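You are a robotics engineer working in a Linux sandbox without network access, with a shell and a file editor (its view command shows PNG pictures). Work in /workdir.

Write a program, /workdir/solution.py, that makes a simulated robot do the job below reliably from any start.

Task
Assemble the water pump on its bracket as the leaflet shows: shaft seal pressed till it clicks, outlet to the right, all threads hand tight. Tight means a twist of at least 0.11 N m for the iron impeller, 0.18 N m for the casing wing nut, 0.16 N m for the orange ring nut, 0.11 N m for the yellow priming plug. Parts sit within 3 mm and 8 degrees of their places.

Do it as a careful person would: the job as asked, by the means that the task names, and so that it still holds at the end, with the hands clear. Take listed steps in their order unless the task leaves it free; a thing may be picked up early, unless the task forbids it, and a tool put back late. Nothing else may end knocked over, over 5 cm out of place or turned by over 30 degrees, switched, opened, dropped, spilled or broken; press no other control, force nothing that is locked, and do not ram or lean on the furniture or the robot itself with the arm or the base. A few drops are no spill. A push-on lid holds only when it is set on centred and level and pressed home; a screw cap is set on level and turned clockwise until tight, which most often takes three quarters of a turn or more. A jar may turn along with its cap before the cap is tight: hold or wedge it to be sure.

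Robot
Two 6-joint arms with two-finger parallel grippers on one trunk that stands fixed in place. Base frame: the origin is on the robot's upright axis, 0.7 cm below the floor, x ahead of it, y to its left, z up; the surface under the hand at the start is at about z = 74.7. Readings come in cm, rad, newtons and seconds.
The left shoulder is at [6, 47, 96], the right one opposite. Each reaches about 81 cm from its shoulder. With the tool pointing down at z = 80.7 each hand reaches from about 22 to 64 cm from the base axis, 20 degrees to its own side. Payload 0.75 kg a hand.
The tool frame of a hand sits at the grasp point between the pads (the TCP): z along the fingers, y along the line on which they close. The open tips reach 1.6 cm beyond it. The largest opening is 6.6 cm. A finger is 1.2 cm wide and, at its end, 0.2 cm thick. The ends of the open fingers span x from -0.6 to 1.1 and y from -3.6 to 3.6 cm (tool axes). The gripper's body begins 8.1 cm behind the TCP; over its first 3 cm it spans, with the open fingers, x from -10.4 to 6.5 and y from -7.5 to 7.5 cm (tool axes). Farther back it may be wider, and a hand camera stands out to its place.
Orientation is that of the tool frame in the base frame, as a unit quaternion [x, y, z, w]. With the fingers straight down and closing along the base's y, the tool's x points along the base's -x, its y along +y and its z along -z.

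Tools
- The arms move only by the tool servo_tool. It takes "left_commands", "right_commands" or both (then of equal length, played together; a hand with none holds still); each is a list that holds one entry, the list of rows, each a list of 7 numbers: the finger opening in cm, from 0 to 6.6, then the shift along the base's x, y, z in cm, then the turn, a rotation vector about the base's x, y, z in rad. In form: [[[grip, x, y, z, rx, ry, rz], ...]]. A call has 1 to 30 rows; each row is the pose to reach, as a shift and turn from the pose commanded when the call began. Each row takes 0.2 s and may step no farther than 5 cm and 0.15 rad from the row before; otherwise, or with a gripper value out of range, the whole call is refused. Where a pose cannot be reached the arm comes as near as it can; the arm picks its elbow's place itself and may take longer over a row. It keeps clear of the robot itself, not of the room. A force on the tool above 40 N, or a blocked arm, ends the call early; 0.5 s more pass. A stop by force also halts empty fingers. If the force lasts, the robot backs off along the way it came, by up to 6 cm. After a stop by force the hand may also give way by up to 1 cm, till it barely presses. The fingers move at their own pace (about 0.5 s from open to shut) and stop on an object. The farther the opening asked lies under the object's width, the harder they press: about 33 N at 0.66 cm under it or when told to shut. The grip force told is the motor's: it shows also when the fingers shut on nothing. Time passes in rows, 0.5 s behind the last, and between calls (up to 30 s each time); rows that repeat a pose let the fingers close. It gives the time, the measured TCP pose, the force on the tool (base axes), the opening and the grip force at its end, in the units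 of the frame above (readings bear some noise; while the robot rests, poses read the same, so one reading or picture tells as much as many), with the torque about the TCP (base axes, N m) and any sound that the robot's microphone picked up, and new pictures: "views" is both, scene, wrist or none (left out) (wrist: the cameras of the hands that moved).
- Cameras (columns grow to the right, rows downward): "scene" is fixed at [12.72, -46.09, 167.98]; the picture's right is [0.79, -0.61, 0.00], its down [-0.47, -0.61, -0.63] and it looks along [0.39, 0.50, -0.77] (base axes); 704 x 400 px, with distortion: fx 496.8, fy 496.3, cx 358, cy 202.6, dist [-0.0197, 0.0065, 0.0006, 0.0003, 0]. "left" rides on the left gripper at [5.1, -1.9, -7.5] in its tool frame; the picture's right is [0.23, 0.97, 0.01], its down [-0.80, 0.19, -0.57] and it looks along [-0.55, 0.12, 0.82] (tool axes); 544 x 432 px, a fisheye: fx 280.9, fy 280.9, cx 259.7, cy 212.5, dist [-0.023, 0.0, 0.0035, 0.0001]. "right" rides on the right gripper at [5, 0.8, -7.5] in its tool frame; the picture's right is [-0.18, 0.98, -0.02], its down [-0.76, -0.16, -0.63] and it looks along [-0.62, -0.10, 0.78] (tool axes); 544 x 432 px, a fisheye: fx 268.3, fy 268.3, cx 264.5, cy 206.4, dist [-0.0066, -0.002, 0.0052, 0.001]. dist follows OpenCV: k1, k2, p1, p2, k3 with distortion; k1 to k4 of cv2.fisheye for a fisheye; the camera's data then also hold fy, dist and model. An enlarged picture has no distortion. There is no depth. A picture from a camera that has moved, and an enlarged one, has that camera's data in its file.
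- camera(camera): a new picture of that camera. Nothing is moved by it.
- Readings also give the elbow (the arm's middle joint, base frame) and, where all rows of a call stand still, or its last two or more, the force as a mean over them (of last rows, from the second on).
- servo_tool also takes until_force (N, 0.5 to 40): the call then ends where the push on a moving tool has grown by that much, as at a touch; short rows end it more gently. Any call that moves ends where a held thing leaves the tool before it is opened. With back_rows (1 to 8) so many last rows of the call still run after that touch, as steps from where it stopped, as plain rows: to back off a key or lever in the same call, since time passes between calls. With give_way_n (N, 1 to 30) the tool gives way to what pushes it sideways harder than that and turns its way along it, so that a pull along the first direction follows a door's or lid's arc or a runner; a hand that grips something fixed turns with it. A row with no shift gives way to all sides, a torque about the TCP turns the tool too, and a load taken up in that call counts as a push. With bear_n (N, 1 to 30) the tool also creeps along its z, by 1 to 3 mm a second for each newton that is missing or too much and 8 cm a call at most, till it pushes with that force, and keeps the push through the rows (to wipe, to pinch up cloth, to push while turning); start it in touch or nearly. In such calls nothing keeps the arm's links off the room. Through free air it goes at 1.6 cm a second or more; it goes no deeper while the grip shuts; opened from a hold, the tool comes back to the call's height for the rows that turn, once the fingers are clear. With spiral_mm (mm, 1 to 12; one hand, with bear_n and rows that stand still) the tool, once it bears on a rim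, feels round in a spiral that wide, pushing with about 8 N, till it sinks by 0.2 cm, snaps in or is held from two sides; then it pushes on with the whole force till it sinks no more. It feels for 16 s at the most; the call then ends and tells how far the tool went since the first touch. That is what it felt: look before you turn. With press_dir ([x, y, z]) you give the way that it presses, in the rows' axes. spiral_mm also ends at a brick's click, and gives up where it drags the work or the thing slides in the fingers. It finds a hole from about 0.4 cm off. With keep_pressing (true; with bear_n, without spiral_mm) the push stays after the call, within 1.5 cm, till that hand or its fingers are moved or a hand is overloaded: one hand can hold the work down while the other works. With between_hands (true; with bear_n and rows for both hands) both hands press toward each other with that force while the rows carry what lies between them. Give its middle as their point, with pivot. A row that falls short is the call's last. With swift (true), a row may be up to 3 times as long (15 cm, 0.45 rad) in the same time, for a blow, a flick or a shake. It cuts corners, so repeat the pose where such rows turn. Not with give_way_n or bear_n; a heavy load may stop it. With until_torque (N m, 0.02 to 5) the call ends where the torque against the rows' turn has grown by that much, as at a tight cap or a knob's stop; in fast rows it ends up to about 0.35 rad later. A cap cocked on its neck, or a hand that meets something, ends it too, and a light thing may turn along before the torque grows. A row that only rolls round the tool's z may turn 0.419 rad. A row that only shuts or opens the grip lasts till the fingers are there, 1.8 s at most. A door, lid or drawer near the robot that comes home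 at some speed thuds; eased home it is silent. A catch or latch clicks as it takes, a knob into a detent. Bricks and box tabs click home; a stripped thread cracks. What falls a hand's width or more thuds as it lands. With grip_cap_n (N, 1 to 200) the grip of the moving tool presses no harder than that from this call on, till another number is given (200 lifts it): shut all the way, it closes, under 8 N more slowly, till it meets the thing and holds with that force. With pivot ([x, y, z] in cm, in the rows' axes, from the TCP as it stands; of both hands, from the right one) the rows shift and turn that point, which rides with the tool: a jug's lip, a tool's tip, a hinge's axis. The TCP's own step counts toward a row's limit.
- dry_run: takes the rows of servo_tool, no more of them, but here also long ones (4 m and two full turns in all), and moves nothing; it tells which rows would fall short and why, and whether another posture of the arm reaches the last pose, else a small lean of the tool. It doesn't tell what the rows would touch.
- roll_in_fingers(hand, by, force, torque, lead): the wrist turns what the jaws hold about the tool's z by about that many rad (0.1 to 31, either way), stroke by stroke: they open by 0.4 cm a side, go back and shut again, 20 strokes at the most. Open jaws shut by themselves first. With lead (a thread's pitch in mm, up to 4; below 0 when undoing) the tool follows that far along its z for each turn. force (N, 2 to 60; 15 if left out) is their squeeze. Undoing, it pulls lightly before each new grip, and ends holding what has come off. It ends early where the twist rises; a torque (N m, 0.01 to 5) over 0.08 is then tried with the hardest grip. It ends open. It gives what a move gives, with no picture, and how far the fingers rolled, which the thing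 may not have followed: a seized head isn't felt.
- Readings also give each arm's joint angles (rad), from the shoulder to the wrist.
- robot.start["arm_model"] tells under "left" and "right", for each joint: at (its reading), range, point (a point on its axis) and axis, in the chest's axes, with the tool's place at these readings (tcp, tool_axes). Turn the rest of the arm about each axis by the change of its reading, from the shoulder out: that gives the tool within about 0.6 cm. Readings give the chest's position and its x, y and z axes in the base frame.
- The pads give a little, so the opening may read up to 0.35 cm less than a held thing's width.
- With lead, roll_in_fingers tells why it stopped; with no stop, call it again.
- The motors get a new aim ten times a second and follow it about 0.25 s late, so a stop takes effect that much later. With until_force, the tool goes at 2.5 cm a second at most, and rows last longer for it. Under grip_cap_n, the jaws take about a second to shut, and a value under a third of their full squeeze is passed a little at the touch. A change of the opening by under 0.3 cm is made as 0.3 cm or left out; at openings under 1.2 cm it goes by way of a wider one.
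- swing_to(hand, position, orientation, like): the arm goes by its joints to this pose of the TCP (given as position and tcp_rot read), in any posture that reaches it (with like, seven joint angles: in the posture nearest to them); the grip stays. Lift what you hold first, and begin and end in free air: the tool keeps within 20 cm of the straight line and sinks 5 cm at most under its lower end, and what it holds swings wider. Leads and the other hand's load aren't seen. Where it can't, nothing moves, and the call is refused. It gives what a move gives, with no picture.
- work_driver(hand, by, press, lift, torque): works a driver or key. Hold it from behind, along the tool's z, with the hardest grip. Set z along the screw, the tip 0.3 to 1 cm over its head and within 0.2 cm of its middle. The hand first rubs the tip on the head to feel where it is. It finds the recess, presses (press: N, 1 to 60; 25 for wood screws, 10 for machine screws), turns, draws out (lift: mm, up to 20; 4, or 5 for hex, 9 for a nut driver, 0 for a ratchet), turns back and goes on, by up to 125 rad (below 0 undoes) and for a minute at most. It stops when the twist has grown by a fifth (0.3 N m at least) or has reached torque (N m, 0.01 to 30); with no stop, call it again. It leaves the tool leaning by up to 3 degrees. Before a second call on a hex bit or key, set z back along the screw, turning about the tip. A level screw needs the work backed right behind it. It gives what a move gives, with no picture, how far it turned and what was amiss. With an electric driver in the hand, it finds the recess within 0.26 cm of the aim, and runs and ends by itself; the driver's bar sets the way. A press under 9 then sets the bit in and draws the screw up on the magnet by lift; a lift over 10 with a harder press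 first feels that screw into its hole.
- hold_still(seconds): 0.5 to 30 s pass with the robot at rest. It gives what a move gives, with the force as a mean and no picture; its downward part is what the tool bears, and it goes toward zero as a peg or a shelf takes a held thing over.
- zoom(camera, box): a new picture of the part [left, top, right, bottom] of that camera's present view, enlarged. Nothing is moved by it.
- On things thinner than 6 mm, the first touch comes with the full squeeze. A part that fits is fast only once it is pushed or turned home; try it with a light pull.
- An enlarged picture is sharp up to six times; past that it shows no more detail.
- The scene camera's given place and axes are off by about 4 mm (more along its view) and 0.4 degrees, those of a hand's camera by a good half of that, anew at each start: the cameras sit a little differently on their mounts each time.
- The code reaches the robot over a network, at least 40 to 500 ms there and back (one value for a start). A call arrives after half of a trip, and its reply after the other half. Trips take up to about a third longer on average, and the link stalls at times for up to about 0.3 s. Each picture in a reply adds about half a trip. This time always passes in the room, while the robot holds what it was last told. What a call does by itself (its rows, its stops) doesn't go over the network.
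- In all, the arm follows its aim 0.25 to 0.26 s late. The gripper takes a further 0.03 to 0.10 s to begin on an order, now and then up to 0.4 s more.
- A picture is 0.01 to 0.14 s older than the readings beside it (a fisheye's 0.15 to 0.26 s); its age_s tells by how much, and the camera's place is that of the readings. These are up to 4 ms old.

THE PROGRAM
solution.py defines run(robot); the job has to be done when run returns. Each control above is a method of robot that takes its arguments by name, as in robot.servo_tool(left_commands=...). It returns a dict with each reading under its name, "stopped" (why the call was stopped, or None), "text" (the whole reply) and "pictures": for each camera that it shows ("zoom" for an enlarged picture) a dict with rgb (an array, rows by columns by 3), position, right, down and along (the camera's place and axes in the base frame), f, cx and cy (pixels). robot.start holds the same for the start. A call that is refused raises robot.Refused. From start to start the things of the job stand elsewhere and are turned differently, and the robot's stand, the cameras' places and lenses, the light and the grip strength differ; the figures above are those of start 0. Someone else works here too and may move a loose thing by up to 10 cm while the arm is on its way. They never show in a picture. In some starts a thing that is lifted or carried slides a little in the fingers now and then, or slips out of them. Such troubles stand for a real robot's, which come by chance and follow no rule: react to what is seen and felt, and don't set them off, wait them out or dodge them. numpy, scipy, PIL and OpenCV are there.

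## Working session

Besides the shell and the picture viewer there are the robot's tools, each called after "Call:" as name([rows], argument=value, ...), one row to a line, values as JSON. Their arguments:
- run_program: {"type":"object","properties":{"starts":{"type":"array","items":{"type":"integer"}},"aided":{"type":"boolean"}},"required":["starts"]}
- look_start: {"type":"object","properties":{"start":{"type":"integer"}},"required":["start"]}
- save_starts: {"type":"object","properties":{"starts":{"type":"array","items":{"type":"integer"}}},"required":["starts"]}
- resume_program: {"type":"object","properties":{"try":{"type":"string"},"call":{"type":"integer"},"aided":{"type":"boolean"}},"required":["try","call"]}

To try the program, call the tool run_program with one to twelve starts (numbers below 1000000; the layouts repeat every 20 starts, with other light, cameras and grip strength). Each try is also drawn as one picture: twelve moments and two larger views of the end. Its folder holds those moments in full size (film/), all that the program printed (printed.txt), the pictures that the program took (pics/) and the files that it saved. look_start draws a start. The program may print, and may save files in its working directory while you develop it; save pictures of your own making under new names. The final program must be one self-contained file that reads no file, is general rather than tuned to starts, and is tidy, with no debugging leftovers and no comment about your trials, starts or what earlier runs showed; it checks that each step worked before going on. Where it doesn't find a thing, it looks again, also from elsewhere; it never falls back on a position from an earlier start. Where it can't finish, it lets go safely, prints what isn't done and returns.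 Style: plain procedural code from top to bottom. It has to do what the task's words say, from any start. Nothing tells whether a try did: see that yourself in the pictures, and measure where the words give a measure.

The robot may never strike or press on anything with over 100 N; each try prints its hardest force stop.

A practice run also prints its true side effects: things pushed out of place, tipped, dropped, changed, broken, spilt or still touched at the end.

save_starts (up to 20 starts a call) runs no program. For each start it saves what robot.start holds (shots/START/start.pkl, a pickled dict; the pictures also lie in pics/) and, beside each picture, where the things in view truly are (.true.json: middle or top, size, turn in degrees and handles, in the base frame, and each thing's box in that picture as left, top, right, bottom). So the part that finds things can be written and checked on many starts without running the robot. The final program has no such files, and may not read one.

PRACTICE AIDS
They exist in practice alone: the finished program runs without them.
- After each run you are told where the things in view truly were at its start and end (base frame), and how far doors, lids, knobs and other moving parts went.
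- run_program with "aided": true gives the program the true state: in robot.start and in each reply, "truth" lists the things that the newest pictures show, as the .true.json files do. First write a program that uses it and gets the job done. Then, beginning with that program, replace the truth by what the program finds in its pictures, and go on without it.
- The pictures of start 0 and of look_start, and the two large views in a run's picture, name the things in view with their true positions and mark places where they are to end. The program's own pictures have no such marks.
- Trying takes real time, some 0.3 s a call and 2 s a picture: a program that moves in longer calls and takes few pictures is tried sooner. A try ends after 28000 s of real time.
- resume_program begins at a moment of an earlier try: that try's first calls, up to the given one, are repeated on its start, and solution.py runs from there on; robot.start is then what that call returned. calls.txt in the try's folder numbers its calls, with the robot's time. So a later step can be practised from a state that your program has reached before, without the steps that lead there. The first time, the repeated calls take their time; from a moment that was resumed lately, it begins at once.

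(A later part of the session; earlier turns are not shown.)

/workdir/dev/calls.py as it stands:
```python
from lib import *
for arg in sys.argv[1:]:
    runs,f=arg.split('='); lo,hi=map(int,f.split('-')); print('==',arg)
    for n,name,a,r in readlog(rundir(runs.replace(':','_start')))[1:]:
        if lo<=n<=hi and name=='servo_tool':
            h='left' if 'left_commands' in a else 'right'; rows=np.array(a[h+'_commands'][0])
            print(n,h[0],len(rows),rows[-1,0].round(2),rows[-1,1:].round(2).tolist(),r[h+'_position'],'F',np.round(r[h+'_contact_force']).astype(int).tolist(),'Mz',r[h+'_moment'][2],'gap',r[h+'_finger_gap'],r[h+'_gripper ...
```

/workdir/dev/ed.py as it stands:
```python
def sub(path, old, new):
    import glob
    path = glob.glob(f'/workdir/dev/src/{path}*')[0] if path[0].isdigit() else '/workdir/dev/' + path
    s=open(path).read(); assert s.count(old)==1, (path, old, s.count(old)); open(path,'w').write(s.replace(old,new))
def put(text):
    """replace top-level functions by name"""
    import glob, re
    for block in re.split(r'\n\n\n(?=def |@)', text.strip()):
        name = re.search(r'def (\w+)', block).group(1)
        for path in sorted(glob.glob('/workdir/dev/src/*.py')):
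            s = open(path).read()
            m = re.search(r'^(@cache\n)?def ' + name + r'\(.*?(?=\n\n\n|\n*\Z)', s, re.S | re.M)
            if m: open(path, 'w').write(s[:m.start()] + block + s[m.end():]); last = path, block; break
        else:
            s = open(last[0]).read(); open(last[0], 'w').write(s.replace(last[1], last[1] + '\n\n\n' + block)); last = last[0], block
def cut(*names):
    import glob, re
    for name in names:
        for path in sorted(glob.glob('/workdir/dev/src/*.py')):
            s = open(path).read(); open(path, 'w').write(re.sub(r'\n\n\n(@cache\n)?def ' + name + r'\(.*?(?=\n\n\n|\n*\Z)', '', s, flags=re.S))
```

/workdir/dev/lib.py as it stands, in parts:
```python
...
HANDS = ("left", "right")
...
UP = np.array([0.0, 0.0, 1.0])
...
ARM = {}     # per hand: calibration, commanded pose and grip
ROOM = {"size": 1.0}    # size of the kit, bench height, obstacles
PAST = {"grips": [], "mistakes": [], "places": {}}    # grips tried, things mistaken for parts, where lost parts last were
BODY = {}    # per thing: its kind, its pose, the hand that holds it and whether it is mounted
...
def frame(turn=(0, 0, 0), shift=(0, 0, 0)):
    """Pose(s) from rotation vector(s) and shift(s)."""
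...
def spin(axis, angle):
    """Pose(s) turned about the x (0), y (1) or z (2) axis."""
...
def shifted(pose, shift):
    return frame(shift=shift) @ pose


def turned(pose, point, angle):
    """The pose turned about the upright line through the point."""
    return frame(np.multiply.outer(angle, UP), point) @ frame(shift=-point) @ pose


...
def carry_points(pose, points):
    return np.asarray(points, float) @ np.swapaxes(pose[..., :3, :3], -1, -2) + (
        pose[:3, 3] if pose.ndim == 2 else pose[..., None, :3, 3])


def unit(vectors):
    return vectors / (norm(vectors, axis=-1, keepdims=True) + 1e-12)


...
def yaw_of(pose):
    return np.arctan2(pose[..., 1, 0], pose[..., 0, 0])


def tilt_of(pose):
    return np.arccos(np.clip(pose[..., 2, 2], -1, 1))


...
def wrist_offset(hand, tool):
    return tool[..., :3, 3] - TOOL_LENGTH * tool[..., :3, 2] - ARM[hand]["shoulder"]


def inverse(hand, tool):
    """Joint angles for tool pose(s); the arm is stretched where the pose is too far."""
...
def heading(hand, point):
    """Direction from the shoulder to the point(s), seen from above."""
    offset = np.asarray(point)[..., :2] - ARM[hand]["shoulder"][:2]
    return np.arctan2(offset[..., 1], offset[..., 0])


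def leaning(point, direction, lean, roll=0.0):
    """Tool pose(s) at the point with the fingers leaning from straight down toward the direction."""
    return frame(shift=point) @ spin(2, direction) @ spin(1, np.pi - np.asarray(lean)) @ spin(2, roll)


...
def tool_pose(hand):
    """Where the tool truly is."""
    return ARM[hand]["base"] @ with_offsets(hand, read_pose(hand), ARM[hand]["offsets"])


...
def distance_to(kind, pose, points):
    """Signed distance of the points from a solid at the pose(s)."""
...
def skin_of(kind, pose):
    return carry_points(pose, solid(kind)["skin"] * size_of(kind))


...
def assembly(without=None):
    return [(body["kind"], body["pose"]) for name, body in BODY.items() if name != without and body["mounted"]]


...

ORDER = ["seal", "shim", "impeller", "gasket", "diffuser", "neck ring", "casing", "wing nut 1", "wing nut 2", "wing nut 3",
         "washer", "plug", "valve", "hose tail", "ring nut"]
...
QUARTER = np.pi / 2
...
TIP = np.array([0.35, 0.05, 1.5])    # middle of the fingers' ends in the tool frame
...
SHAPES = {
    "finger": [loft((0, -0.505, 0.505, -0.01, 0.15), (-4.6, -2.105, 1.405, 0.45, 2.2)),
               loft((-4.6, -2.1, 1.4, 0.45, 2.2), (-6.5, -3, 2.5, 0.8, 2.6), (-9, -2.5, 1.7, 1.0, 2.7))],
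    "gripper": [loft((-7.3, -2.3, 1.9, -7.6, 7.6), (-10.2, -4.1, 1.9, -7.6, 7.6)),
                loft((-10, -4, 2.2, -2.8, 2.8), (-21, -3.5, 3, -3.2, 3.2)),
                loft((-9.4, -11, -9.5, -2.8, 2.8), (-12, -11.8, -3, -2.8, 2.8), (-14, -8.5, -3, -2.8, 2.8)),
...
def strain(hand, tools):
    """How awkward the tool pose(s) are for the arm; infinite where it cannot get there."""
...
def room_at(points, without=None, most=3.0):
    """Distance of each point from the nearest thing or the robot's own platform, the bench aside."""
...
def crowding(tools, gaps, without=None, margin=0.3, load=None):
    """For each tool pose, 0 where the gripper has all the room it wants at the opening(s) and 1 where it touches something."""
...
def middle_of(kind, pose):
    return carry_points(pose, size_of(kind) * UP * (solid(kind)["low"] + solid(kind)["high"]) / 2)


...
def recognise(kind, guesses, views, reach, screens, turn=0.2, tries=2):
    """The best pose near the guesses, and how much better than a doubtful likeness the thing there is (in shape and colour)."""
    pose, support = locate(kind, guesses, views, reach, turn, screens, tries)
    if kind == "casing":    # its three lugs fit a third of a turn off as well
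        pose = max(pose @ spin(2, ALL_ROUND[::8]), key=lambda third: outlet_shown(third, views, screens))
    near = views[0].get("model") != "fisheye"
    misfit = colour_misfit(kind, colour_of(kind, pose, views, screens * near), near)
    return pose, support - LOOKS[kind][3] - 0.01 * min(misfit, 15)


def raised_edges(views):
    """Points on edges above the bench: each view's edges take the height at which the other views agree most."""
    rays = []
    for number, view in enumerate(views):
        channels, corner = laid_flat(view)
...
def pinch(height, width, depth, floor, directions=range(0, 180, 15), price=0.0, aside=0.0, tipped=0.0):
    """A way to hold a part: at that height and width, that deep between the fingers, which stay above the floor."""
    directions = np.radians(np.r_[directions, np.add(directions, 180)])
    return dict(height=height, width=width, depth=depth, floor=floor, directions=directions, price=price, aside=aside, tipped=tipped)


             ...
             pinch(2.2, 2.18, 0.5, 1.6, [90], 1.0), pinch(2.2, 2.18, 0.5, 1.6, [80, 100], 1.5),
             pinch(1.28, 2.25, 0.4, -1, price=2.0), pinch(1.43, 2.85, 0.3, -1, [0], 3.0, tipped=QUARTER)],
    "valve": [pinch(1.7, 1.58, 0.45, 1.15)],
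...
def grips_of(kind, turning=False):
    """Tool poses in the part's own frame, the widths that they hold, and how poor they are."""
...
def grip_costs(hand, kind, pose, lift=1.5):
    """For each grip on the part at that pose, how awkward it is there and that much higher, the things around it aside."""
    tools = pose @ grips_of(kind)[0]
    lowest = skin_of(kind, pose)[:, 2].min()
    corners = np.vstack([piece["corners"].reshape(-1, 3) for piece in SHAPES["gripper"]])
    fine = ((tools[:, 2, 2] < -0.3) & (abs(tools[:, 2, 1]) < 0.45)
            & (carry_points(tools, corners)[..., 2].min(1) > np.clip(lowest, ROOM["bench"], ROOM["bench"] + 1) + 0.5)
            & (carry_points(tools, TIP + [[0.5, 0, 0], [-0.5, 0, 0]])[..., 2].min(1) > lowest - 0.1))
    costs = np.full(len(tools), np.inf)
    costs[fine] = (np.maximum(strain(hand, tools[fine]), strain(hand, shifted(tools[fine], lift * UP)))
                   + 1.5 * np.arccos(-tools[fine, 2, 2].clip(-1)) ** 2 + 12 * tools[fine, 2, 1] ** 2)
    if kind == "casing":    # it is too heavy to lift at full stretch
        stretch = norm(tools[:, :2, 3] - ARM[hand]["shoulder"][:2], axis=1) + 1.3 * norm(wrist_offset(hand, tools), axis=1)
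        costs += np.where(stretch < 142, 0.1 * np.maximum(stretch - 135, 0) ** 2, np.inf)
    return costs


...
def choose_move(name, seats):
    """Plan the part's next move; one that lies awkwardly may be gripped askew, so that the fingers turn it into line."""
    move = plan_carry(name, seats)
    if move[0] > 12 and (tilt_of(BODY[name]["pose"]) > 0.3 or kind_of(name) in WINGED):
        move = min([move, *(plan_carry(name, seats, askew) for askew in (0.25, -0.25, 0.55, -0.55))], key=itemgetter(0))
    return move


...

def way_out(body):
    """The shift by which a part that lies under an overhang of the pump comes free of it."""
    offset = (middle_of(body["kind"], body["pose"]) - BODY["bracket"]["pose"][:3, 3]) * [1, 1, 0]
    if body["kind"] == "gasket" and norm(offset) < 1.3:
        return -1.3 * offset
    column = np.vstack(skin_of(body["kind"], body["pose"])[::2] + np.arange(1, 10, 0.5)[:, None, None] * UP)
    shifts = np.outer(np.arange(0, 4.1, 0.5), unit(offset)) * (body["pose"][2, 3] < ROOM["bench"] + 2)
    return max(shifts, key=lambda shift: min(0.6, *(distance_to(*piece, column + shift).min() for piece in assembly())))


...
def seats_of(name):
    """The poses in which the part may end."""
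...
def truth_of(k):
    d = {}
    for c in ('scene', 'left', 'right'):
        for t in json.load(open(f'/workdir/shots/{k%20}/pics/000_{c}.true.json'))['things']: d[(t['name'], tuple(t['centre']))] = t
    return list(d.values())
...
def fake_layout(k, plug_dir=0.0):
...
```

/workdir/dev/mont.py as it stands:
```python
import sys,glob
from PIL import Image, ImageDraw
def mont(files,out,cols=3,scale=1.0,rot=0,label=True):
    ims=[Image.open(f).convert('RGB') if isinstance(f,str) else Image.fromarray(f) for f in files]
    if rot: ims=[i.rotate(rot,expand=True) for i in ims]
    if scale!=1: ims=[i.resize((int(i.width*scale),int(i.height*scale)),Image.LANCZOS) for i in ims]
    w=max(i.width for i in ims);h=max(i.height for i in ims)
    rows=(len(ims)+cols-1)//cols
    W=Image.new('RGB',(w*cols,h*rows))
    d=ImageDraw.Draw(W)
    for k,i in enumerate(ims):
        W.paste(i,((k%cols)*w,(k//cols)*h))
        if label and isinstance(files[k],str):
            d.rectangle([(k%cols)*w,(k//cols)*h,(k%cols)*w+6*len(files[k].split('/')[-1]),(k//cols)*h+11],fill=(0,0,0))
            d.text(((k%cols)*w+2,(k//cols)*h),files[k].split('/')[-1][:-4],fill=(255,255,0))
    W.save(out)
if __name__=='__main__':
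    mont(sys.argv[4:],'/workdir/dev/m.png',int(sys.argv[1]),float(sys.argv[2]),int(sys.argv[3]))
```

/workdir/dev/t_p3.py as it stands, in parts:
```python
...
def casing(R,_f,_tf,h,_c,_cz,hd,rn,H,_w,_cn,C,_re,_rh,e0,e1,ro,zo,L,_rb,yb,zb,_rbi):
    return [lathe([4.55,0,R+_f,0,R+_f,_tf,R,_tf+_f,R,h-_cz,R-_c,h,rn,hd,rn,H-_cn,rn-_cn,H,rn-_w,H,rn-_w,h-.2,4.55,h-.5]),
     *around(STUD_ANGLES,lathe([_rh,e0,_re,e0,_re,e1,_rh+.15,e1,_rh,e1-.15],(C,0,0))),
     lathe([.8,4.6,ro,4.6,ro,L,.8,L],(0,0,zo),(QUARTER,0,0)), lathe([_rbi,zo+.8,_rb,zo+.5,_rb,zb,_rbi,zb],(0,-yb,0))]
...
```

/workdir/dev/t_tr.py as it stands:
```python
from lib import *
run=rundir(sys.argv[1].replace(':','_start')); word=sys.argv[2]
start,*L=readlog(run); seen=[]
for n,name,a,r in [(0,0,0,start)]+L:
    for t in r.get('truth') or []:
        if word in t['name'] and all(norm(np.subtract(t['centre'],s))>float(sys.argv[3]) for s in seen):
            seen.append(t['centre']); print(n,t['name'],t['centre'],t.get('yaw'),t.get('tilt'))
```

```bash
cd /workdir/dev && cat > t.py <<'E'
from lib import *
import lib
for k in range(20):
    fake_layout(k,k*1.0)
    p=BODY['casing']['pose']; s=seats_of('casing')[0]
    out=[]
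    for h in HANDS:
        for P in (p,s):
            tools=P@grips_of('casing')[0]
            st=norm(tools[:, :2, 3] - ARM[h]["shoulder"][:2], axis=1) + 1.3 * norm(wrist_offset(h, tools), axis=1)
            ok=np.isfinite(strain(h,tools))&(tools[:,2,2]<-0.3)
            out.append(st[ok].min().round(1) if ok.any() else None)
    print(k,p[:2,3].round(),round(np.degrees(yaw_of(p))),s[:2,3].round(),*out)
E
python3 t.py; cat t_lift.py; python3 t_lift.py 2>&1 | tail -30
```

```text
0 [58. 24.] 9 [49.  2.] 107.4 119.1 None 124.4
1 [39. 31.] 58 [49.  8.] 65.3 111.4 None 135.4
2 [62.  7.] -1 [52. -8.] 133.9 140.1 None 113.4
3 [63. -8.] -83 [ 53. -18.] None None 133.6 103.3
4 [61. 13.] -1 [49. -6.] 124.2 132.0 None 113.5
5 [45.  6.] 48 [49. -8.] 108.0 136.0 128.2 110.2
6 [62. 10.] 0 [51. -7.] 129.9 136.1 None 114.8
7 [57. 16.] 3 [48. -0.] 115.0 122.0 None 121.0
8 [65. 16.] -5 [53.  0.] 131.0 128.5 None 129.4
9 [65. 17.] -9 [51. -4.] 128.7 131.2 None 118.6
10 [58. 10.] -28 [52. -5.] 123.1 135.2 None 118.2
11 [58. 25.] -31 [47.  8.] 107.1 106.6 None 133.2
12 [55. 14.] 70 [49. -1.] 111.8 123.9 None 121.0
13 [67.  4.] -19 [ 53. -10.] 147.6 145.7 None 114.6
14 [60.  8.] 172 [52. -7.] 129.1 137.9 None 115.4
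15 [61. 22.] 84 [56.  5.] 115.6 125.6 None 140.8
16 [60.  5.] -76 [ 51. -11.] 132.5 143.1 148.8 109.7
17 [61. 20.] 111 [52. -3.] 116.4 131.1 None 123.2
18 [52.  6.] -20 [51. -8.] 118.9 138.9 137.6 114.5
19 [60.  7.] -22 [ 47. -11.] 130.8 137.8 None 100.9
from lib import *
rows=[]; free=[]
for run in sorted(glob.glob('/workdir/runs/0[12]*_start*')):
    if not os.path.exists(run+'/log.pkl'): continue
    try: start,*L=readlog(run)
    except Exception as e: continue
    prev=None
    for n,name,a,r in L:
        if name=='servo_tool':
            h='left' if 'left_commands' in a else 'right'
            c=np.array(a[h+'_commands'][0]); 
            if prev is not None and c[:,3].max()>3:
                P=frame(Rotation.from_quat(prev[h+'_tcp_rot']).as_rotvec(),prev[h+'_position'])
                sh=np.add(start['chest position'],start['arm_model'][h]['point'][1])
                w=P[:3,3]-TOOL_LENGTH*P[:3,2]-sh
                g=prev[h+'_finger_gap']
                rec=(run[-11:],n,h[0],len(c),round(norm((P[:3,3]-sh)[:2]),1),round(norm(w),1),round(w[2],1),round(c[-1,3],1),round(r[h+'_position'][2]-P[2,3],1),round(norm(r[h+'_contact_force'])),r['stopped'] and r['stopped'][:20])
                if 3.8<g<4.2 and prev[h+'_gripper_force']>20: rows.append(rec)
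                elif len(c)<9: free.append(rec)
        if 'left_position' in r: prev=r
for x in sorted(rows,key=lambda x:x[5]):
    if x[5]>50: print(*x)
F=np.array([x[4:10] for x in free],float)
for lo in np.arange(44,60,1):
    s=F[(F[:,1]>=lo)&(F[:,1]<lo+1)]
    if len(s): print(lo,len(s),np.percentile(s[:,5],[50,90,100]))
024_start13 2564 l 24 71.0 58.1 -0.3 -3.4 -0.1 11 stopped in row 3 (le
024_start16 1946 r 21 70.3 58.1 1.4 6.9 0.4 8 stopped in row 4 (ri
024_start13 2565 l 12 70.6 58.2 -0.1 10.2 0.8 4 stopped in row 10 (l
024_start13 2942 l 9 75.0 58.3 -0.5 6.8 0.2 36 None
024_start13 2962 l 8 75.0 58.3 -0.5 6.4 0.0 9 stopped in row 8 (le
024_start16 1947 r 12 70.0 58.3 2.2 10.1 0.9 8 stopped in row 10 (r
024_start13 2393 l 7 73.2 58.4 -2.4 5.5 0.0 11 stopped in row 7 (le
024_start13 2327 l 7 74.0 58.5 -4.0 5.3 0.0 13 stopped in row 7 (le
024_start13 2839 l 8 74.9 58.6 0.1 6.4 0.0 8 stopped in row 8 (le
024_start13 2867 l 8 75.0 58.6 0.1 6.6 0.2 26 None
024_start13 2895 l 9 75.0 58.7 0.2 6.9 0.1 2 stopped in row 9 (le
/024_start3 811 r 12 68.1 58.7 7.0 10.0 7.2 10 None
024_start13 2811 l 7 75.0 58.8 0.4 5.3 0.0 6 stopped in row 7 (le
024_start13 2915 l 8 75.1 58.8 0.2 6.5 0.0 8 stopped in row 8 (le
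44 29 [ 9.  12.4 15. ]
45 43 [ 8. 14. 15.]
46 35 [ 8. 15. 16.]
47 31 [ 8. 11. 12.]
48 50 [ 8.  15.1 17. ]
49 51 [ 8. 16. 16.]
50 64 [ 8.  15.7 18. ]
51 75 [ 8. 16. 19.]
52 111 [ 8. 16. 20.]
53 124 [ 8. 18. 21.]
54 470 [20. 23. 28.]
55 199 [ 9. 21. 24.]
56 165 [10.  20.6 34. ]
57 90 [ 8.  19.1 25. ]
58 213 [ 8. 15. 29.]
59 316 [19. 21. 31.]
```

```bash
cd /workdir/dev && ./lg '024:13' 'SETBACK|plan |!!|STATE|gap|at grip|way out' 2250-3000 140 | head -70; python3 calls.py 024:13=2325-2330; python3 calls.py 024:13=2558-2566; ls ../shots/13/pics
```

```text
== 024_start13
2256 at grip [.35 -.96 .44] 3.20
2257 gap .38 .64 1.90
2259 SETBACK the neck ring is not seen in the fingers
2274 STATE neck ring mount
2274 plan neck ring .00 ('right', True, ([35., 34.]), (.6)) 3.09 
2286 at grip [-.61 .22 -.08] 8.80
2287 gap .30 .64 2.30
2304 STATE casing mount
2304 plan casing .00 ('left', False, ([52., 52.]), (4.0)) 11.09 
2325 at grip [.11 .14 1.64] 1.70
2326 gap 3.99 4.01 33.10
2327 !! (left hand): F 40 N 
2327 SETBACK the casing does not come up
2332 STATE casing mount
2332 plan casing .00 ('left', False, ([52., 52.]), (4.0)) 10.69 
2366 at grip [.87 -.53 .19] 6.40
2367 gap 4.03 4.01 32.90
2368 !! (left hand): F 40 N 
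2368 SETBACK the casing does not come up
2373 STATE casing mount
2373 plan casing .00 ('left', False, ([46., 46.]), (4.0)) 9.65 
2391 at grip [1.02 -.69 2.81] 1.60
2392 gap 3.99 4.01 33.40
2393 !! (left hand): F 40 N 
2393 SETBACK the casing does not come up
2398 STATE casing mount
2398 plan casing .00 ('left', False, ([46., 46.]), (4.0)) 9.27 
2429 at grip [1.91 -.77 .16] -7.00
2430 gap 3.99 4.01 33.10
2431 !! (left hand): F 40 N 
2431 SETBACK the casing does not come up
2436 STATE casing mount
2436 plan casing .00 ('left', False, ([46., 46.]), (4.0)) 8.68 
2459 at grip [-.18 -1.4 .55] 1.50
2460 gap 3.99 4.01 32.80
2461 !! (left hand): F 40 N 
2461 SETBACK the casing does not come up
2466 STATE casing mount
2466 plan casing .00 ('left', False, ([46., 46.]), (4.0)) 8.12 
2490 at grip [-.52 -.21 .76] .40
2491 gap 3.99 4.01 32.60
2492 !! (left hand): F 40 N 
2492 SETBACK the casing does not come up
2497 STATE casing mount
2497 plan casing .00 ('left', False, ([46., 46.]), (4.0)) 7.86 
2532 at grip [1.88 -.39 1.97] -3.40
2533 gap 4.03 4.01 33.30
2534 !! (left hand): F 40 N 
2534 SETBACK the casing does not come up
2539 STATE casing mount
2539 plan casing .00 ('left', False, ([40., 40]), (4.0)) 7.37 
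2560 at grip [-.37 -.04 .96] 2.20
2561 gap 3.99 4.01 33.50
2564 !! (left hand): F 40 N 
2564 SETBACK the left arm has not got to its goal: (left hand): F 40 N 
2565 !! (left hand): F 40 N 
2570 STATE casing mount
2570 plan casing .00 ('left', False, ([40., 40]), (4.0)) 6.10 
2591 at grip [1.34 .09 2.38] 1.90
2592 gap 3.99 4.01 32.50
2593 !! (left hand): F 40 N 
2593 SETBACK the casing does not come up
2598 STATE casing mount
2598 plan casing .00 ('left', False, ([35., 34.]), (4.0)) 5.96 
2623 at grip [.79 .04 1.64] 2.20
2624 gap 3.99 4.01 32.90
2627 !! (left hand): F 40 N 
2627 SETBACK the left arm has not got to its goal: (left hand): F 40 N 
2628 !! (left hand): F 40 N 
== 024:13=2325-2330
2325 l 1 5.01 [-0.1, 0.05, -0.24, 0.0, 0.0, 0.0] [66.95, 5.08, 80.37] F [6, -3, 2] Mz -0.17 gap 4.98 0.0
2326 l 2 0.0 [0.0, 0.0, 0.0, 0.0, 0.0, 0.0] [66.96, 5.12, 80.23] F [9, -4, 2] Mz -0.14 gap 3.99 33.1
2327 l 7 0.0 [0.57, -0.2, 5.28, -0.03, -0.04, 0.01] [66.79, 5.24, 80.27] F [-11, 6, 2] Mz 0.11 gap 3.99 33.0
2328 l 2 4.99 [0.0, 0.0, 0.0, 0.0, 0.0, 0.0] [66.81, 5.14, 80.4] F [1, 0, 1] Mz -0.15 gap 4.98 0.1
2329 l 9 4.99 [0.43, -0.31, 7.55, -0.03, -0.04, -0.01] [67.07, 4.9, 85.73] F [1, -2, -6] Mz 0.13 gap 4.98 0.1
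2330 l 6 6.6 [-6.76, 8.62, 1.08, 0.23, 0.24, 0.06] [60.75, 13.45, 88.65] F [14, -8, -2] Mz -0.04 gap 6.57 0.1
== 024:13=2558-2566
2558 l 1 5.01 [-0.16, 0.06, -0.34, 0.0, 0.01, 0.0] [64.57, 6.09, 80.67] F [-10, 7, 3] Mz 0.0 gap 5.02 0.1
2559 l 1 5.01 [0.1, -0.04, -0.2, -0.0, -0.01, -0.0] [64.72, 6.03, 80.55] F [5, -4, 2] Mz 0.0 gap 5.02 0.0
2560 l 1 5.01 [-0.06, 0.03, -0.18, 0.0, 0.0, 0.0] [64.7, 6.07, 80.32] F [6, -4, 2] Mz 0.04 gap 5.02 0.1
2561 l 2 0.0 [0.0, 0.0, 0.0, 0.0, 0.0, 0.0] [64.66, 6.14, 80.22] F [0, -1, 2] Mz 0.03 gap 3.99 33.5
2562 l 8 0.0 [0.56, -0.23, 5.74, -0.03, -0.04, 0.0] [64.22, 6.44, 80.34] F [16, -12, -18] Mz -0.04 gap 3.99 33.1
2564 l 24 0.0 [-35.02, 7.38, -3.43, 0.12, -0.02, -1.22] [63.96, 6.67, 80.2] F [9, -7, 0] Mz -0.03 gap 3.99 33.0
2565 l 12 0.0 [0.4, -0.22, 10.17, -0.03, -0.04, -0.0] [63.59, 7.03, 80.97] F [3, -3, -1] Mz 0.01 gap 3.99 32.4
2566 l 2 4.99 [0.0, 0.0, 0.0, 0.0, 0.0, 0.0] [63.53, 6.98, 80.79] F [-8, 5, 0] Mz 0.02 gap 4.98 0.1
000_left.json
000_left.png
000_left.true.json
000_right.json
000_right.png
000_right.true.json
000_scene.json
000_scene.png
000_scene.true.json
```

View /workdir/shots/13/pics/000_scene.png

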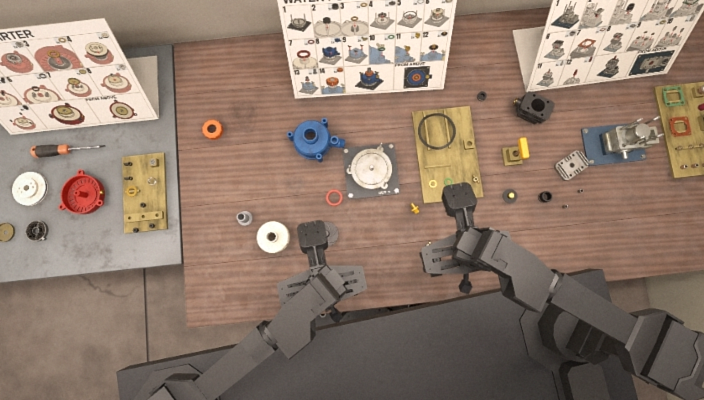

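```bash
cd /workdir/dev && cat > p3.py <<'E'
from ed import *
sub('40', '''    if kind == "casing":    # it is too heavy to lift at full stretch
        stretch = norm(tools[:, :2, 3] - ARM[hand]["shoulder"][:2], axis=1) + 1.3 * norm(wrist_offset(hand, tools), axis=1)
        costs += np.where(stretch < 142, 0.1 * np.maximum(stretch - 135, 0) ** 2, np.inf)
    return costs
''', '''    if kind == "casing":
        over = overreach(hand, tools)
        costs += np.where(over < 3, 0.5 * over ** 2, 1.5 * over if lift < 2 else np.inf)
    return costs


def overreach(hand, tools):
    """By how much the arm is stretched farther than is good for lifting the heavy casing."""
    reach = norm(tools[..., :2, 3] - ARM[hand]["shoulder"][:2], axis=-1)
    return np.maximum(0.435 * reach + 0.565 * norm(wrist_offset(hand, tools), axis=-1) - 58.7, 0)
''')
put('''def way_out(hand, name):
    """The shift that a gripped part needs before it can be lifted: out from under the pump's overhangs, or nearer to the arm."""
    kind, pose, tool = BODY[name]["kind"], BODY[name]["pose"], tool_pose(hand)
    offset, skin = (middle_of(kind, pose) - BODY["bracket"]["pose"][:3, 3]) * [1, 1, 0], skin_of(kind, pose)[::2]
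    if kind == "gasket" and norm(offset) < 1.3:
        return -1.3 * offset
    if kind == "casing" and norm(offset) > 8 and overreach(hand, tool) > 1.5:
        shifts = -overreach(hand, tool) * spin(2, heading(hand, tool[:3, 3]) + np.array([0, 0.3, -0.3, 0.6, -0.6]))[:, :3, 0]
        return max(shifts, key=lambda shift: room_at(np.vstack([skin + shift / 2, skin + shift]), name, 1.0).min())
    column = np.vstack(skin + np.arange(1, 10, 0.5)[:, None, None] * UP)
    shifts = np.outer(np.arange(0, 4.1, 0.5), unit(offset)) * (pose[2, 3] < ROOM["bench"] + 2)
    return max(shifts, key=lambda shift: min(0.6, *(distance_to(*piece, column + shift).min() for piece in assembly())))''')
sub('45', 'way_out(body)\n    if', 'way_out(hand, name)\n    if')
E
python3 p3.py && ./b e10 && cat > t.py <<'E'
from lib import *
import lib
for k,name in ((17,'plug'),(19,'wing nut 3')):
    fake_layout(k,k*1.0)
    print(k,BODY['bracket']['pose'][:2,3],BODY[name]['pose'][:3,3],np.degrees(yaw_of(BODY[name]['pose'])), BODY[name]['pose'][:3,2])
    print('before'); choose_move(name,seats_of(name))
    for n in ORDER[:ORDER.index(name)]:
        if n in BODY: BODY[n].update(mounted=True,pose=seats_of(n)[0])
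    print('after'); choose_move(name,seats_of(name))
    print([(n,(b['pose']-BODY[name]['pose'])[:3,3].round(1)) for n,b in BODY.items() if norm((b['pose']-BODY[name]['pose'])[:3,3])<12], ROOM['obstacles'].query(BODY[name]['pose'][:3,3]))
E
(python3 t_plan.py 13 16 2 18 > o0 &  python3 t.py; wait; cat o0); ./lg '024:17' 'plan plug|inspect plug'; ./lg '024:19' 'plan wing|inspect wing'
```

```text
17 [52.3  -2.65] [63.39  2.07 75.7 ] -105.97174827760054 [-0.28 -0.96  0.  ]
before
plan plug 0.00 None inf checks 90
plan plug 0.25 None inf checks 90
plan plug -0.25 None inf checks 90
plan plug 0.55 None inf checks 90
plan plug -0.55 ('right', True, array([50., 40.]), np.float64(0.5)) 71.82 checks 95
after
plan plug 0.00 None inf checks 96
plan plug 0.25 None inf checks 96
plan plug -0.25 None inf checks 96
plan plug 0.55 None inf checks 96
plan plug -0.55 ('right', True, array([50., 40.]), np.float64(0.5)) 71.82 checks 101
[('plug', array([0., 0., 0.]))] (98.75897017660454, np.int64(0))
19 [ 46.59 -11.01] [ 40.6  -11.5   73.55] -77.0 [0. 0. 1.]
before
plan wing nut 3 0.00 ('right', True, array([6., 6.]), np.float64(2.8)) 48.85 checks 207
plan wing nut 3 0.25 ('right', True, array([0., 0.]), np.float64(2.8)) 50.59 checks 213
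plan wing nut 3 -0.25 ('right', True, array([23., 23.]), np.float64(2.8)) 38.56 checks 207
plan wing nut 3 0.55 ('right', True, array([17., 17.]), np.float64(1.2)) 49.76 checks 215
plan wing nut 3 -0.55 ('right', True, array([29., 29.]), np.float64(2.8)) 42.80 checks 213
after
plan wing nut 3 0.00 ('right', True, array([6., 6.]), np.float64(2.8)) 48.85 checks 207
plan wing nut 3 0.25 ('right', True, array([0., 0.]), np.float64(2.8)) 50.59 checks 213
plan wing nut 3 -0.25 ('right', True, array([23., 23.]), np.float64(2.8)) 38.56 checks 207
plan wing nut 3 0.55 ('right', True, array([17., 17.]), np.float64(1.2)) 49.76 checks 215
plan wing nut 3 -0.55 ('right', True, array([29., 29.]), np.float64(2.8)) 42.80 checks 213
[('shim', array([6. , 0.5, 4.2])), ('diffuser', array([6. , 0.5, 3. ])), ('neck ring', array([6. , 0.5, 6.2])), ('gasket', array([6. , 0.5, 3. ])), ('bracket', array([6. , 0.5, 3. ])), ('casing', array([6. , 0.5, 3.3])), ('seal', array([6. , 0.5, 3. ])), ('impeller', array([6. , 0.5, 4.4])), ('wing nut 1', array([6.4, 6.3, 7.6])), ('wing nut 3', array([0., 0., 0.]))] (84.79512073226854, np.int64(0))
13 [ 53. -10.] casi:l21r0 plug:r8r4 [] 48s
16 [ 51. -11.] impe:l10 wing1:r11 plug:r6 [] 53s
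2 [52. -8.] impe:l7 plug:r15r5 [] 56s
18 [51. -8.] plug:r9r4 [] 50s
== 024_start17
182 inspect plug [61.94 61.51 1.54] tilt 68.10 -.12
185 inspect plug [59.7 61.4 1.06] tilt 60.14 -.29
189 inspect plug [62.22 61.27 1.64] tilt 66.03 -.15
192 inspect plug [67.44 56.23 1.48] tilt 78.00 -.18
195 inspect plug [66.87 54.05 1.86] tilt 89.09 -.31
199 inspect plug [66.95 54.22 1.6 ] tilt 82.03 -.25
203 inspect plug [53.44 -29.76 .38] tilt 67.18 -.19
207 inspect plug [60.99 55.16 .69] tilt 86.70 -.21
211 inspect plug [46.5 -16.8 -.38] tilt 49.07 -.16
226 inspect plug [52.03 -30.82 .94] tilt 93.48 -.19
230 inspect plug [53.62 -30.97 2.65] tilt 172.53 -.14
233 inspect plug [54.93 -31.52 .62] tilt 84.82 -.11
237 inspect plug [61.64 61.48 1.95] tilt 66.64 -.12
240 inspect plug [60.23 59.77 1.61] tilt 60.35 -.27
244 inspect plug [62.21 61.26 1.7 ] tilt 65.75 -.16
247 inspect plug [67.77 56.07 1.4 ] tilt 66.16 -.20
250 inspect plug [67.69 54.22 1.63] tilt 81.78 -.25
253 inspect plug [60.81 54.14 .89] tilt 129.47 -.12
256 inspect plug [59.32 54.62 .98] tilt 82.89 -.27
2589 inspect plug [67.63 56.14 1.27] tilt 65.51 -.20
2592 inspect plug [51.02 55.86 .35] tilt 60.23 -.16
2595 inspect plug [61.54 61.54 1.61] tilt 53.21 -.11
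2599 inspect plug [53.36 -30.91 2.16] tilt 172.74 -.19
2602 inspect plug [54.05 -29.62 .58] tilt 94.65 -.14
2606 inspect plug [53.45 -31.16 2.31] tilt 172.88 -.17
2610 inspect plug [67.75 56.01 1.46] tilt 65.15 -.17
2613 inspect plug [68.28 55.83 1.1 ] tilt 64.80 -.26
2616 inspect plug [61.56 61.51 1.62] tilt 53.13 -.12
2619 inspect plug [61.4 60.83 3.03] tilt 97.55 -.26
2622 inspect plug [60.77 53.27 .41] tilt 60.77 -.15
2625 inspect plug [61.77 55.96 .02] tilt 63.24 -.08
2756 inspect plug [60.61 54.74 .56] tilt 86.98 -.19
2759 inspect plug [61.83 55.47 .06] tilt 53.66 -.10
2762 inspect plug [60.44 53.68 .18] tilt 50.42 -.15
2765 inspect plug [67.6 56.32 .92] tilt 66.58 -.14
2768 inspect plug [66.94 54.17 1.46] tilt 82.41 -.25
2771 inspect plug [66.9 54.2 1.53] tilt 82.33 -.25
2774 inspect plug [61.52 61.52 1.43] tilt 47.20 -.13
2778 inspect plug [51.7 -30.89 .12] tilt 66.33 -.12
2782 inspect plug [52.81 55.61 1.48] tilt 88.34 -.24
2786 inspect plug [53.32 -32.51 .67] tilt 84.66 -.17
2789 inspect plug [54.03 -29.72 .64] tilt 83.13 -.13
2792 inspect plug [53.62 -31.14 2.2 ] tilt 170.36 -.15
2796 inspect plug [67.52 56.22 1.21] tilt 67.45 -.16
2799 inspect plug [66.9 54.19 1.43] tilt 83.98 -.25
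2802 inspect plug [66.89 54.07 1.78] tilt 88.65 -.23
2805 inspect plug [61.56 61.49 1.59] tilt 52.56 -.12
2808 inspect plug [61.36 60.85 3.09] tilt 99.01 -.26
2811 inspect plug [60.8 53.24 .41] tilt 61.21 -.14
2814 inspect plug [60.92 53.92 1.85] tilt 139.34 -.09
2818 inspect plug [53.37 -19.93 .11] tilt 66.06 -.22
2821 inspect plug [54.07 -19.4 .2 ] tilt 74.33 -.17
== 024_start19
187 inspect wing nut 1 [25.18 -20.12 .07] tilt .53 .17
190 inspect wing nut 2 [41.72 -11.12 .44] tilt 35.66 .19
194 inspect wing nut 3 [52.08 48. 1.26] tilt 2.33 -.19
197 inspect wing nut 3 [53.87 53.09 1.28] tilt 3.47 -.19
201 inspect wing nut 3 [30.92 -62.68 .08] tilt 4.42 -.25
204 inspect wing nut 3 [45.98 -18.62 .9 ] tilt 98.88 .16
1017 inspect wing nut 3 [32.6 -2.6 .71] tilt 98.50 .15
1102 plan wing nut 1 .00 ('right', True, ([17., 17.]), (1.2)) 1.57 
1289 plan wing nut 2 .00 ('right', True, ([25., 11.]), (1.2)) 1.03 
1502 plan wing nut 3 .00 ('right', True, ([33., 69.]), (2.8)) 18.55 
1502 plan wing nut 3 .25 ('right', True, ([33., 69.]), (2.8)) 16.83 
1502 plan wing nut 3 -.25 ('right', False, ([5., 5.]), (2.8)) 25.67 
1502 plan wing nut 3 .55 ('right', True, ([33., 69.]), (2.8)) 15.87 
1502 plan wing nut 3 -.55 ('right', True, ([33., 69.]), (2.8)) 17.25 
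1520 inspect wing nut 3 [31.69 -2.97 .02] tilt 7.67 -.24
1523 inspect wing nut 3 [32.45 -2.67 .13] tilt 4.14 -.23
1645 inspect wing nut 3 [52.04 48.02 1.28] tilt 2.89 -.22
1648 inspect wing nut 3 [53.86 53.07 1.3 ] tilt 3.05 -.18
1651 inspect wing nut 3 [52.08 48.03 1.29] tilt 3.26 -.21
1655 inspect wing nut 3 [32.15 -1.64 .73] tilt 98.30 .13
1655 plan wing nut 3 .00 ('right', True, ([33., 69.]), (2.8)) 9.97 
1676 inspect wing nut 3 [32.14 -1.12 .65] tilt 98.19 .13
1676 plan wing nut 3 .00 ('right', True, ([32., 69.]), (2.8)) 16.28 
1676 plan wing nut 3 .25 ('right', True, ([32., 69.]), (2.8)) 17.75 
1676 plan wing nut 3 -.25 ('right', True, ([32., 69.]), (2.8)) 16.28 
1676 plan wing nut 3 .55 ('right', False, ([4., 4.]), (2.8)) 18.80 
1676 plan wing nut 3 -.55 ('right', True, ([32., 69.]), (2.8)) 16.29 
```

```bash
cd /workdir/dev && cat > t.py <<'E'
from lib import *
import lib
k,name=17,'plug'
fake_layout(k,k*1.0)
pose=BODY[name]['pose']; print(ROOM['bench'], pose[:3,3], skin_of('plug',pose)[:,2].min())
tools,widths,prices=grips_of('plug')
print(np.unique(widths,return_counts=True))
for h in HANDS:
    T=pose@tools
    s=strain(h,T); c=grip_costs(h,'plug',pose)
    for w in np.unique(widths): print(h,w,np.isfinite(s[widths==w]).sum(),np.isfinite(c[widths==w]).sum(), c[widths==w].min())
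    i=np.argmin(c); 
    if np.isfinite(c[i]): print(crowding(shifted(T[i],np.outer([0,1.2,2.5],UP)),widths[i]+np.array([0,.8]),name), [(n,(b['pose']-pose)[:3,3].round(1)) for n,b in BODY.items() if norm((b['pose']-pose)[:3,3])<20])
print([t for t in truth_of(17) if 'plug' in t['name']])
E
python3 t.py; cat t_rank.py par
```

```text
74.6 [63.39  2.07 75.7 ] 74.55866815141682
(array([0.5 , 0.75, 2.18, 2.25, 2.85]), array([ 128,  128,  270, 1080,   90]))
left 0.5 0 0 inf
left 0.75 0 0 inf
left 2.18 0 0 inf
left 2.25 5 0 inf
left 2.85 0 0 inf
right 0.5 0 0 inf
right 0.75 0 0 inf
right 2.18 0 0 inf
right 2.25 0 0 inf
right 2.85 0 0 inf
[{'name': 'green plug washer', 'centre': [43.6, -21.7, 75.6], 'size': [2.2, 2.2, 0.2], 'yaw': -95.0, 'tilt': 0, 'foot_top_z': [75.5, 75.8], 'box': [201, 150, 214, 164]}, {'name': 'yellow priming plug', 'centre': [63.0, 0.7, 75.7], 'size': [2.2, 2.2, 2.8], 'yaw': -115.0, 'tilt': 90, 'foot_top_z': [74.6, 76.7], 'box': [345, 217, 358, 228]}]
from lib import *
RUNS=sys.argv[2:] or '024_start3 024_start6 024_start17 024_start11 024_start13 024_start15 024_start16 024_start18 024_start19 024_start8 020_start0 020_start1 020_start2 020_start4 020_start5 020_start7'.split()
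for r in RUNS[int(sys.argv[1])::2]:
    run=rundir(r); load_state(run); V=views_from(run); L=layers_of(V); T=truth_of(int(r.split('start')[1])); line=[]
    for kind in ('plug','wing nut','shim','washer'):
        old={n:BODY.pop(n) for n in list(BODY) if kind_of(n)==kind}
        for t in T:
            if KINDS.get(t['name'])!=kind: continue
            c=np.array(t['centre']); res=[]
            for up in (False,True):
                P=[p for p in likely_places(kind,L,up,150) if not taken(kind+' 1'*(kind=='wing nut'),p,False)]
                res.append(next((i for i,p in enumerate(P) if norm((p-c)[:2])<1.7),-1))
                if res[-1]>=0 and (len(res)==1 or not 0<=res[0]<=res[1]): place=P[res[-1]]
            lk=recognise(kind,ways_to_lie(kind,usual_tilts(kind),place),views_of(place,radius_of(kind)+1.5,V),[1.2,1.2,.7],assembly())[1] if max(res)>=0 else -9
            line.append(f'{kind[:4]}{res}{lk:.2f}')
        BODY.update(old)
    print(r[-7:],*line,flush=True)
#!/bin/bash
cd /workdir/dev; python3 $1 0 "${@:2}" > o0 2>&1 & python3 $1 1 "${@:2}" > o1 2>/dev/null; wait; cat o0 o1
```

View /workdir/shots/17/pics/000_scene.png

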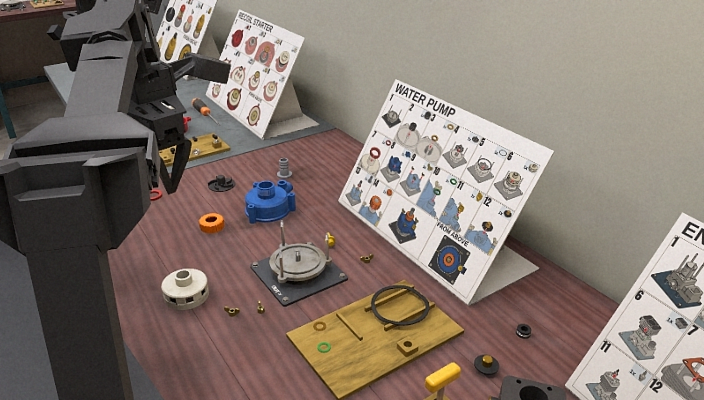

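```bash
cd /workdir/dev && cat > t.py <<'E'
from lib import *
import lib
k,name=17,'plug'
fake_layout(k,k*1.0)
pose=BODY[name]['pose']; print([ARM[h]['shoulder'] for h in HANDS])
tools,widths,prices=grips_of('plug')
m=middle_of('plug',pose)
for h in HANDS:
    print(h, norm((m-ARM[h]['shoulder'])[:2]), np.degrees(heading(h,m)))
    for off in (0,0.2,0.4,0.6):
      for lean in (0.7,0.8,0.9,1.0,1.1,1.2):
        T=leaning(m,heading(h,m)+off,lean)@frame(shift=-TIP+[0,0,0.3])
        print('  ',off,lean,norm(wrist_offset(h,T)).round(1),inverse(h,T).round(2),strain(h,T).round(1),strain(h,shifted(T,1.5*UP)).round(1))
    break
E
python3 t.py
```

```text
[array([ 6.  , 46.99, 96.  ]), array([  6.  , -47.01,  96.  ])]
left 73.42863269869595 -39.08023298517726
   0 0.7 60.2 [-0.68  1.32  0.43  0.    0.69 -0.  ] inf inf
   0 0.8 58.7 [-0.68  1.22  0.69  0.    0.43 -0.  ] inf 4.2
   0 0.9 57.5 [-0.68  1.18  0.84  0.    0.23 -0.  ] 4.9 3.9
   0 1.0 56.4 [-0.68  1.16  0.94  0.02  0.04 -0.02] inf inf
   0 1.1 55.7 [-0.68  1.16  1.01  3.14  0.13 -3.14] inf inf
   0 1.2 55.2 [-0.68  1.18  1.05  3.14  0.28 -3.14] inf inf
   0.2 0.7 60.5 [-0.73  1.39  0.29  0.22  0.78 -0.35] inf inf
   0.2 0.8 59.1 [-0.73  1.24  0.64  0.38  0.5  -0.51] inf inf
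   0.2 0.9 57.9 [-0.74  1.2   0.79  0.66  0.33 -0.79] 4.7 3.7
   0.2 1.0 56.9 [-0.75  1.18  0.9   1.22  0.24 -1.35] 4.7 3.7
   0.2 1.1 56.2 [-0.75  1.18  0.96  1.92  0.25 -2.05] 4.7 3.8
   0.2 1.2 55.7 [-0.75  1.2   1.    2.32  0.35 -2.46] 5.4 4.4
   0.4 0.7 61.5 [-0.77  1.44  0.2   0.39  0.91 -0.63] inf inf
   0.4 0.8 60.2 [-0.78  1.35  0.42  0.55  0.71 -0.8 ] inf inf
   0.4 0.9 59.1 [-0.79  1.27  0.64  0.82  0.55 -1.07] inf inf
   0.4 1.0 58.3 [-0.8   1.25  0.75  1.15  0.48 -1.4 ] inf 4.3
   0.4 1.1 57.6 [-0.81  1.25  0.82  1.5   0.47 -1.75] inf 3.9
   0.4 1.2 57.2 [-0.82  1.26  0.86  1.8   0.51 -2.05] inf inf
   0.6 0.7 63.0 [-0.8   1.44  0.2   0.53  1.01 -0.89] inf inf
   0.6 0.8 61.9 [-0.82  1.46  0.2   0.64  0.94 -0.98] inf inf
   0.6 0.9 61.0 [-0.84  1.49  0.2   0.77  0.88 -1.08] inf inf
   0.6 1.0 60.4 [-0.85  1.43  0.37  0.98  0.78 -1.3 ] inf inf
   0.6 1.1 59.9 [-0.86  1.4   0.5   1.23  0.73 -1.54] inf inf
   0.6 1.2 59.6 [-0.87  1.41  0.55  1.44  0.73 -1.75] inf inf
```

```bash
cd /workdir/dev && cat > t.py <<'E'
from lib import *
import lib
k,name=17,'plug'
fake_layout(k,k*1.0)
pose=BODY[name]['pose']
tools,widths,prices=grips_of('plug')
m=middle_of('plug',pose); h='left'
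corners = np.vstack([piece["corners"].reshape(-1, 3) for piece in SHAPES["gripper"]])
for a in (0.25,0.55):
    T=turned(pose,m,a)@tools
    for i in np.flatnonzero((widths==2.85)&(abs(np.pi-tilt_of(T)-0.9)<0.12)&(T[:,0,2]>0)):
        print(a,(np.pi-tilt_of(T[i])).round(2),carry_points(T[i],TIP),norm(wrist_offset(h,T[i])).round(1),inverse(h,T[i]).round(2),strain(h,T[i]).round(1),carry_points(T[i],corners)[:,2].min()-ROOM['bench'])
E
python3 t.py; python3 t_tr.py 024:17 plug 3 | head -5; for s in 17 ; do grep -h "plug" ../runs/*_start*17/printed.txt | head; done; ls ../runs | grep -E "start(17|37|57|117)$"
```

```text
0.25 0.97 [63.25  0.69 75.53] 60.9 [-0.86  1.52  0.2   0.9   0.89  1.91] inf -2.282349011237443
0.25 0.87 [63.23  0.69 75.51] 61.6 [-0.85  1.49  0.2   0.76  0.94  2.02] inf -0.7522513409593756
0.25 0.93 [63.24  0.69 75.52] 61.2 [-0.85  1.5   0.2   0.84  0.91  1.96] inf -1.6491753089557477
0.55 0.97 [63.24  0.76 75.53] 65.3 [-0.91  1.51  0.2   0.97  1.17  1.69] inf -2.282349011237443
0.55 0.87 [63.22  0.76 75.51] 65.6 [-0.89  1.48  0.2   0.86  1.19  1.76] inf -0.7522513409593756
0.55 0.93 [63.23  0.76 75.52] 65.4 [-0.9   1.5   0.2   0.92  1.18  1.72] inf -1.6491753089557477
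0 green plug washer [43.6, -21.7, 75.6] -95.0 0
0 yellow priming plug [63.0, 0.7, 75.7] -115.0 90
2447 green plug washer [51.6, -9.1, 83.5] -60.0 1
Not mounted: neck ring, casing, wing nut 1, wing nut 2, wing nut 3, washer, plug, valve, hose tail, ring nut
Not mounted: plug, valve, hose tail, ring nut
023_start17
024_start17
```

```bash
cd /workdir/dev && cat > p3.py <<'E'
from ed import *
sub('40', '''pinch(1.28, 2.25, 0.4, -1, price=2.0), pinch(1.43, 2.85, 0.3, -1, [0], 3.0, tipped=QUARTER)],''',
 '''pinch(1.28, 2.25, 0.4, -1, price=2.0), *[pinch(1.43, 2.85, 0.3, -1, [0], 3.0, tipped=angle) for angle in (QUARTER, -QUARTER)]],''')
E
python3 p3.py && ./b e10 && cat > t.py <<'E'
from lib import *
import lib
lib.say=lambda *a:None
for d in np.arange(0,6.28,0.4)[int(sys.argv[1])::2]:
    fake_layout(17,d)
    BODY['plug']['pose']=frame(shift=[63,0.7,75.7])@spin(2,d)@spin(1,QUARTER)@spin(2,d*3)@frame(shift=-middle_of('plug',np.eye(4)))
    m=choose_move('plug',seats_of('plug')); print(round(d,1),m[0],m[1],m[3],flush=True)
E
./par t.py; ./par t_rank.py 024_start17 024_start3 024_start6 023_start17
```

```text
0.0 52.84294682294025 left 3.35
0.8 55.6857904901627 left 3.35
1.6 55.608368287045316 left 3.95
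2.4 29.036864214601284 left 2.75
3.2 32.0574402819006 left 1.85
4.0 61.49847141419793 left 2.85
4.8 73.0202324568388 left 3.95
5.6 60.559556960821325 left 2.25
0.4 49.700734193208255 left 3.95
1.2 44.72393624688449 left 3.35
2.0 23.07847315183188 left 1.25
2.8 23.851444837966206 left 2.68
3.6 55.62467669971597 left 3.95
4.4 58.90266698632597 left 3.35
5.2 52.737671343126195 left 3.35
6.0 50.46837953138359 left 2.75
start17 plug[1, 4]0.15 wing[4, 21]0.15 wing[3, 6]0.11 wing[2, 5]0.12 shim[6, 0]0.21 wash[0, 0]0.15
_start6 plug[1, 1]0.14 wing[1, 7]0.08 wing[40, 12]0.09 wing[8, 6]0.11 shim[0, 0]0.20 wash[0, 0]0.12
_start3 plug[2, 1]0.11 wing[3, 25]0.08 wing[1, 9]0.14 wing[19, 17]0.05 shim[0, 0]0.13 wash[0, 0]0.13
start17 plug[1, 3]0.14 wing[4, 19]0.14 wing[3, 8]0.11 wing[2, 9]0.13 shim[6, 0]0.20 wash[0, 0]0.15
```

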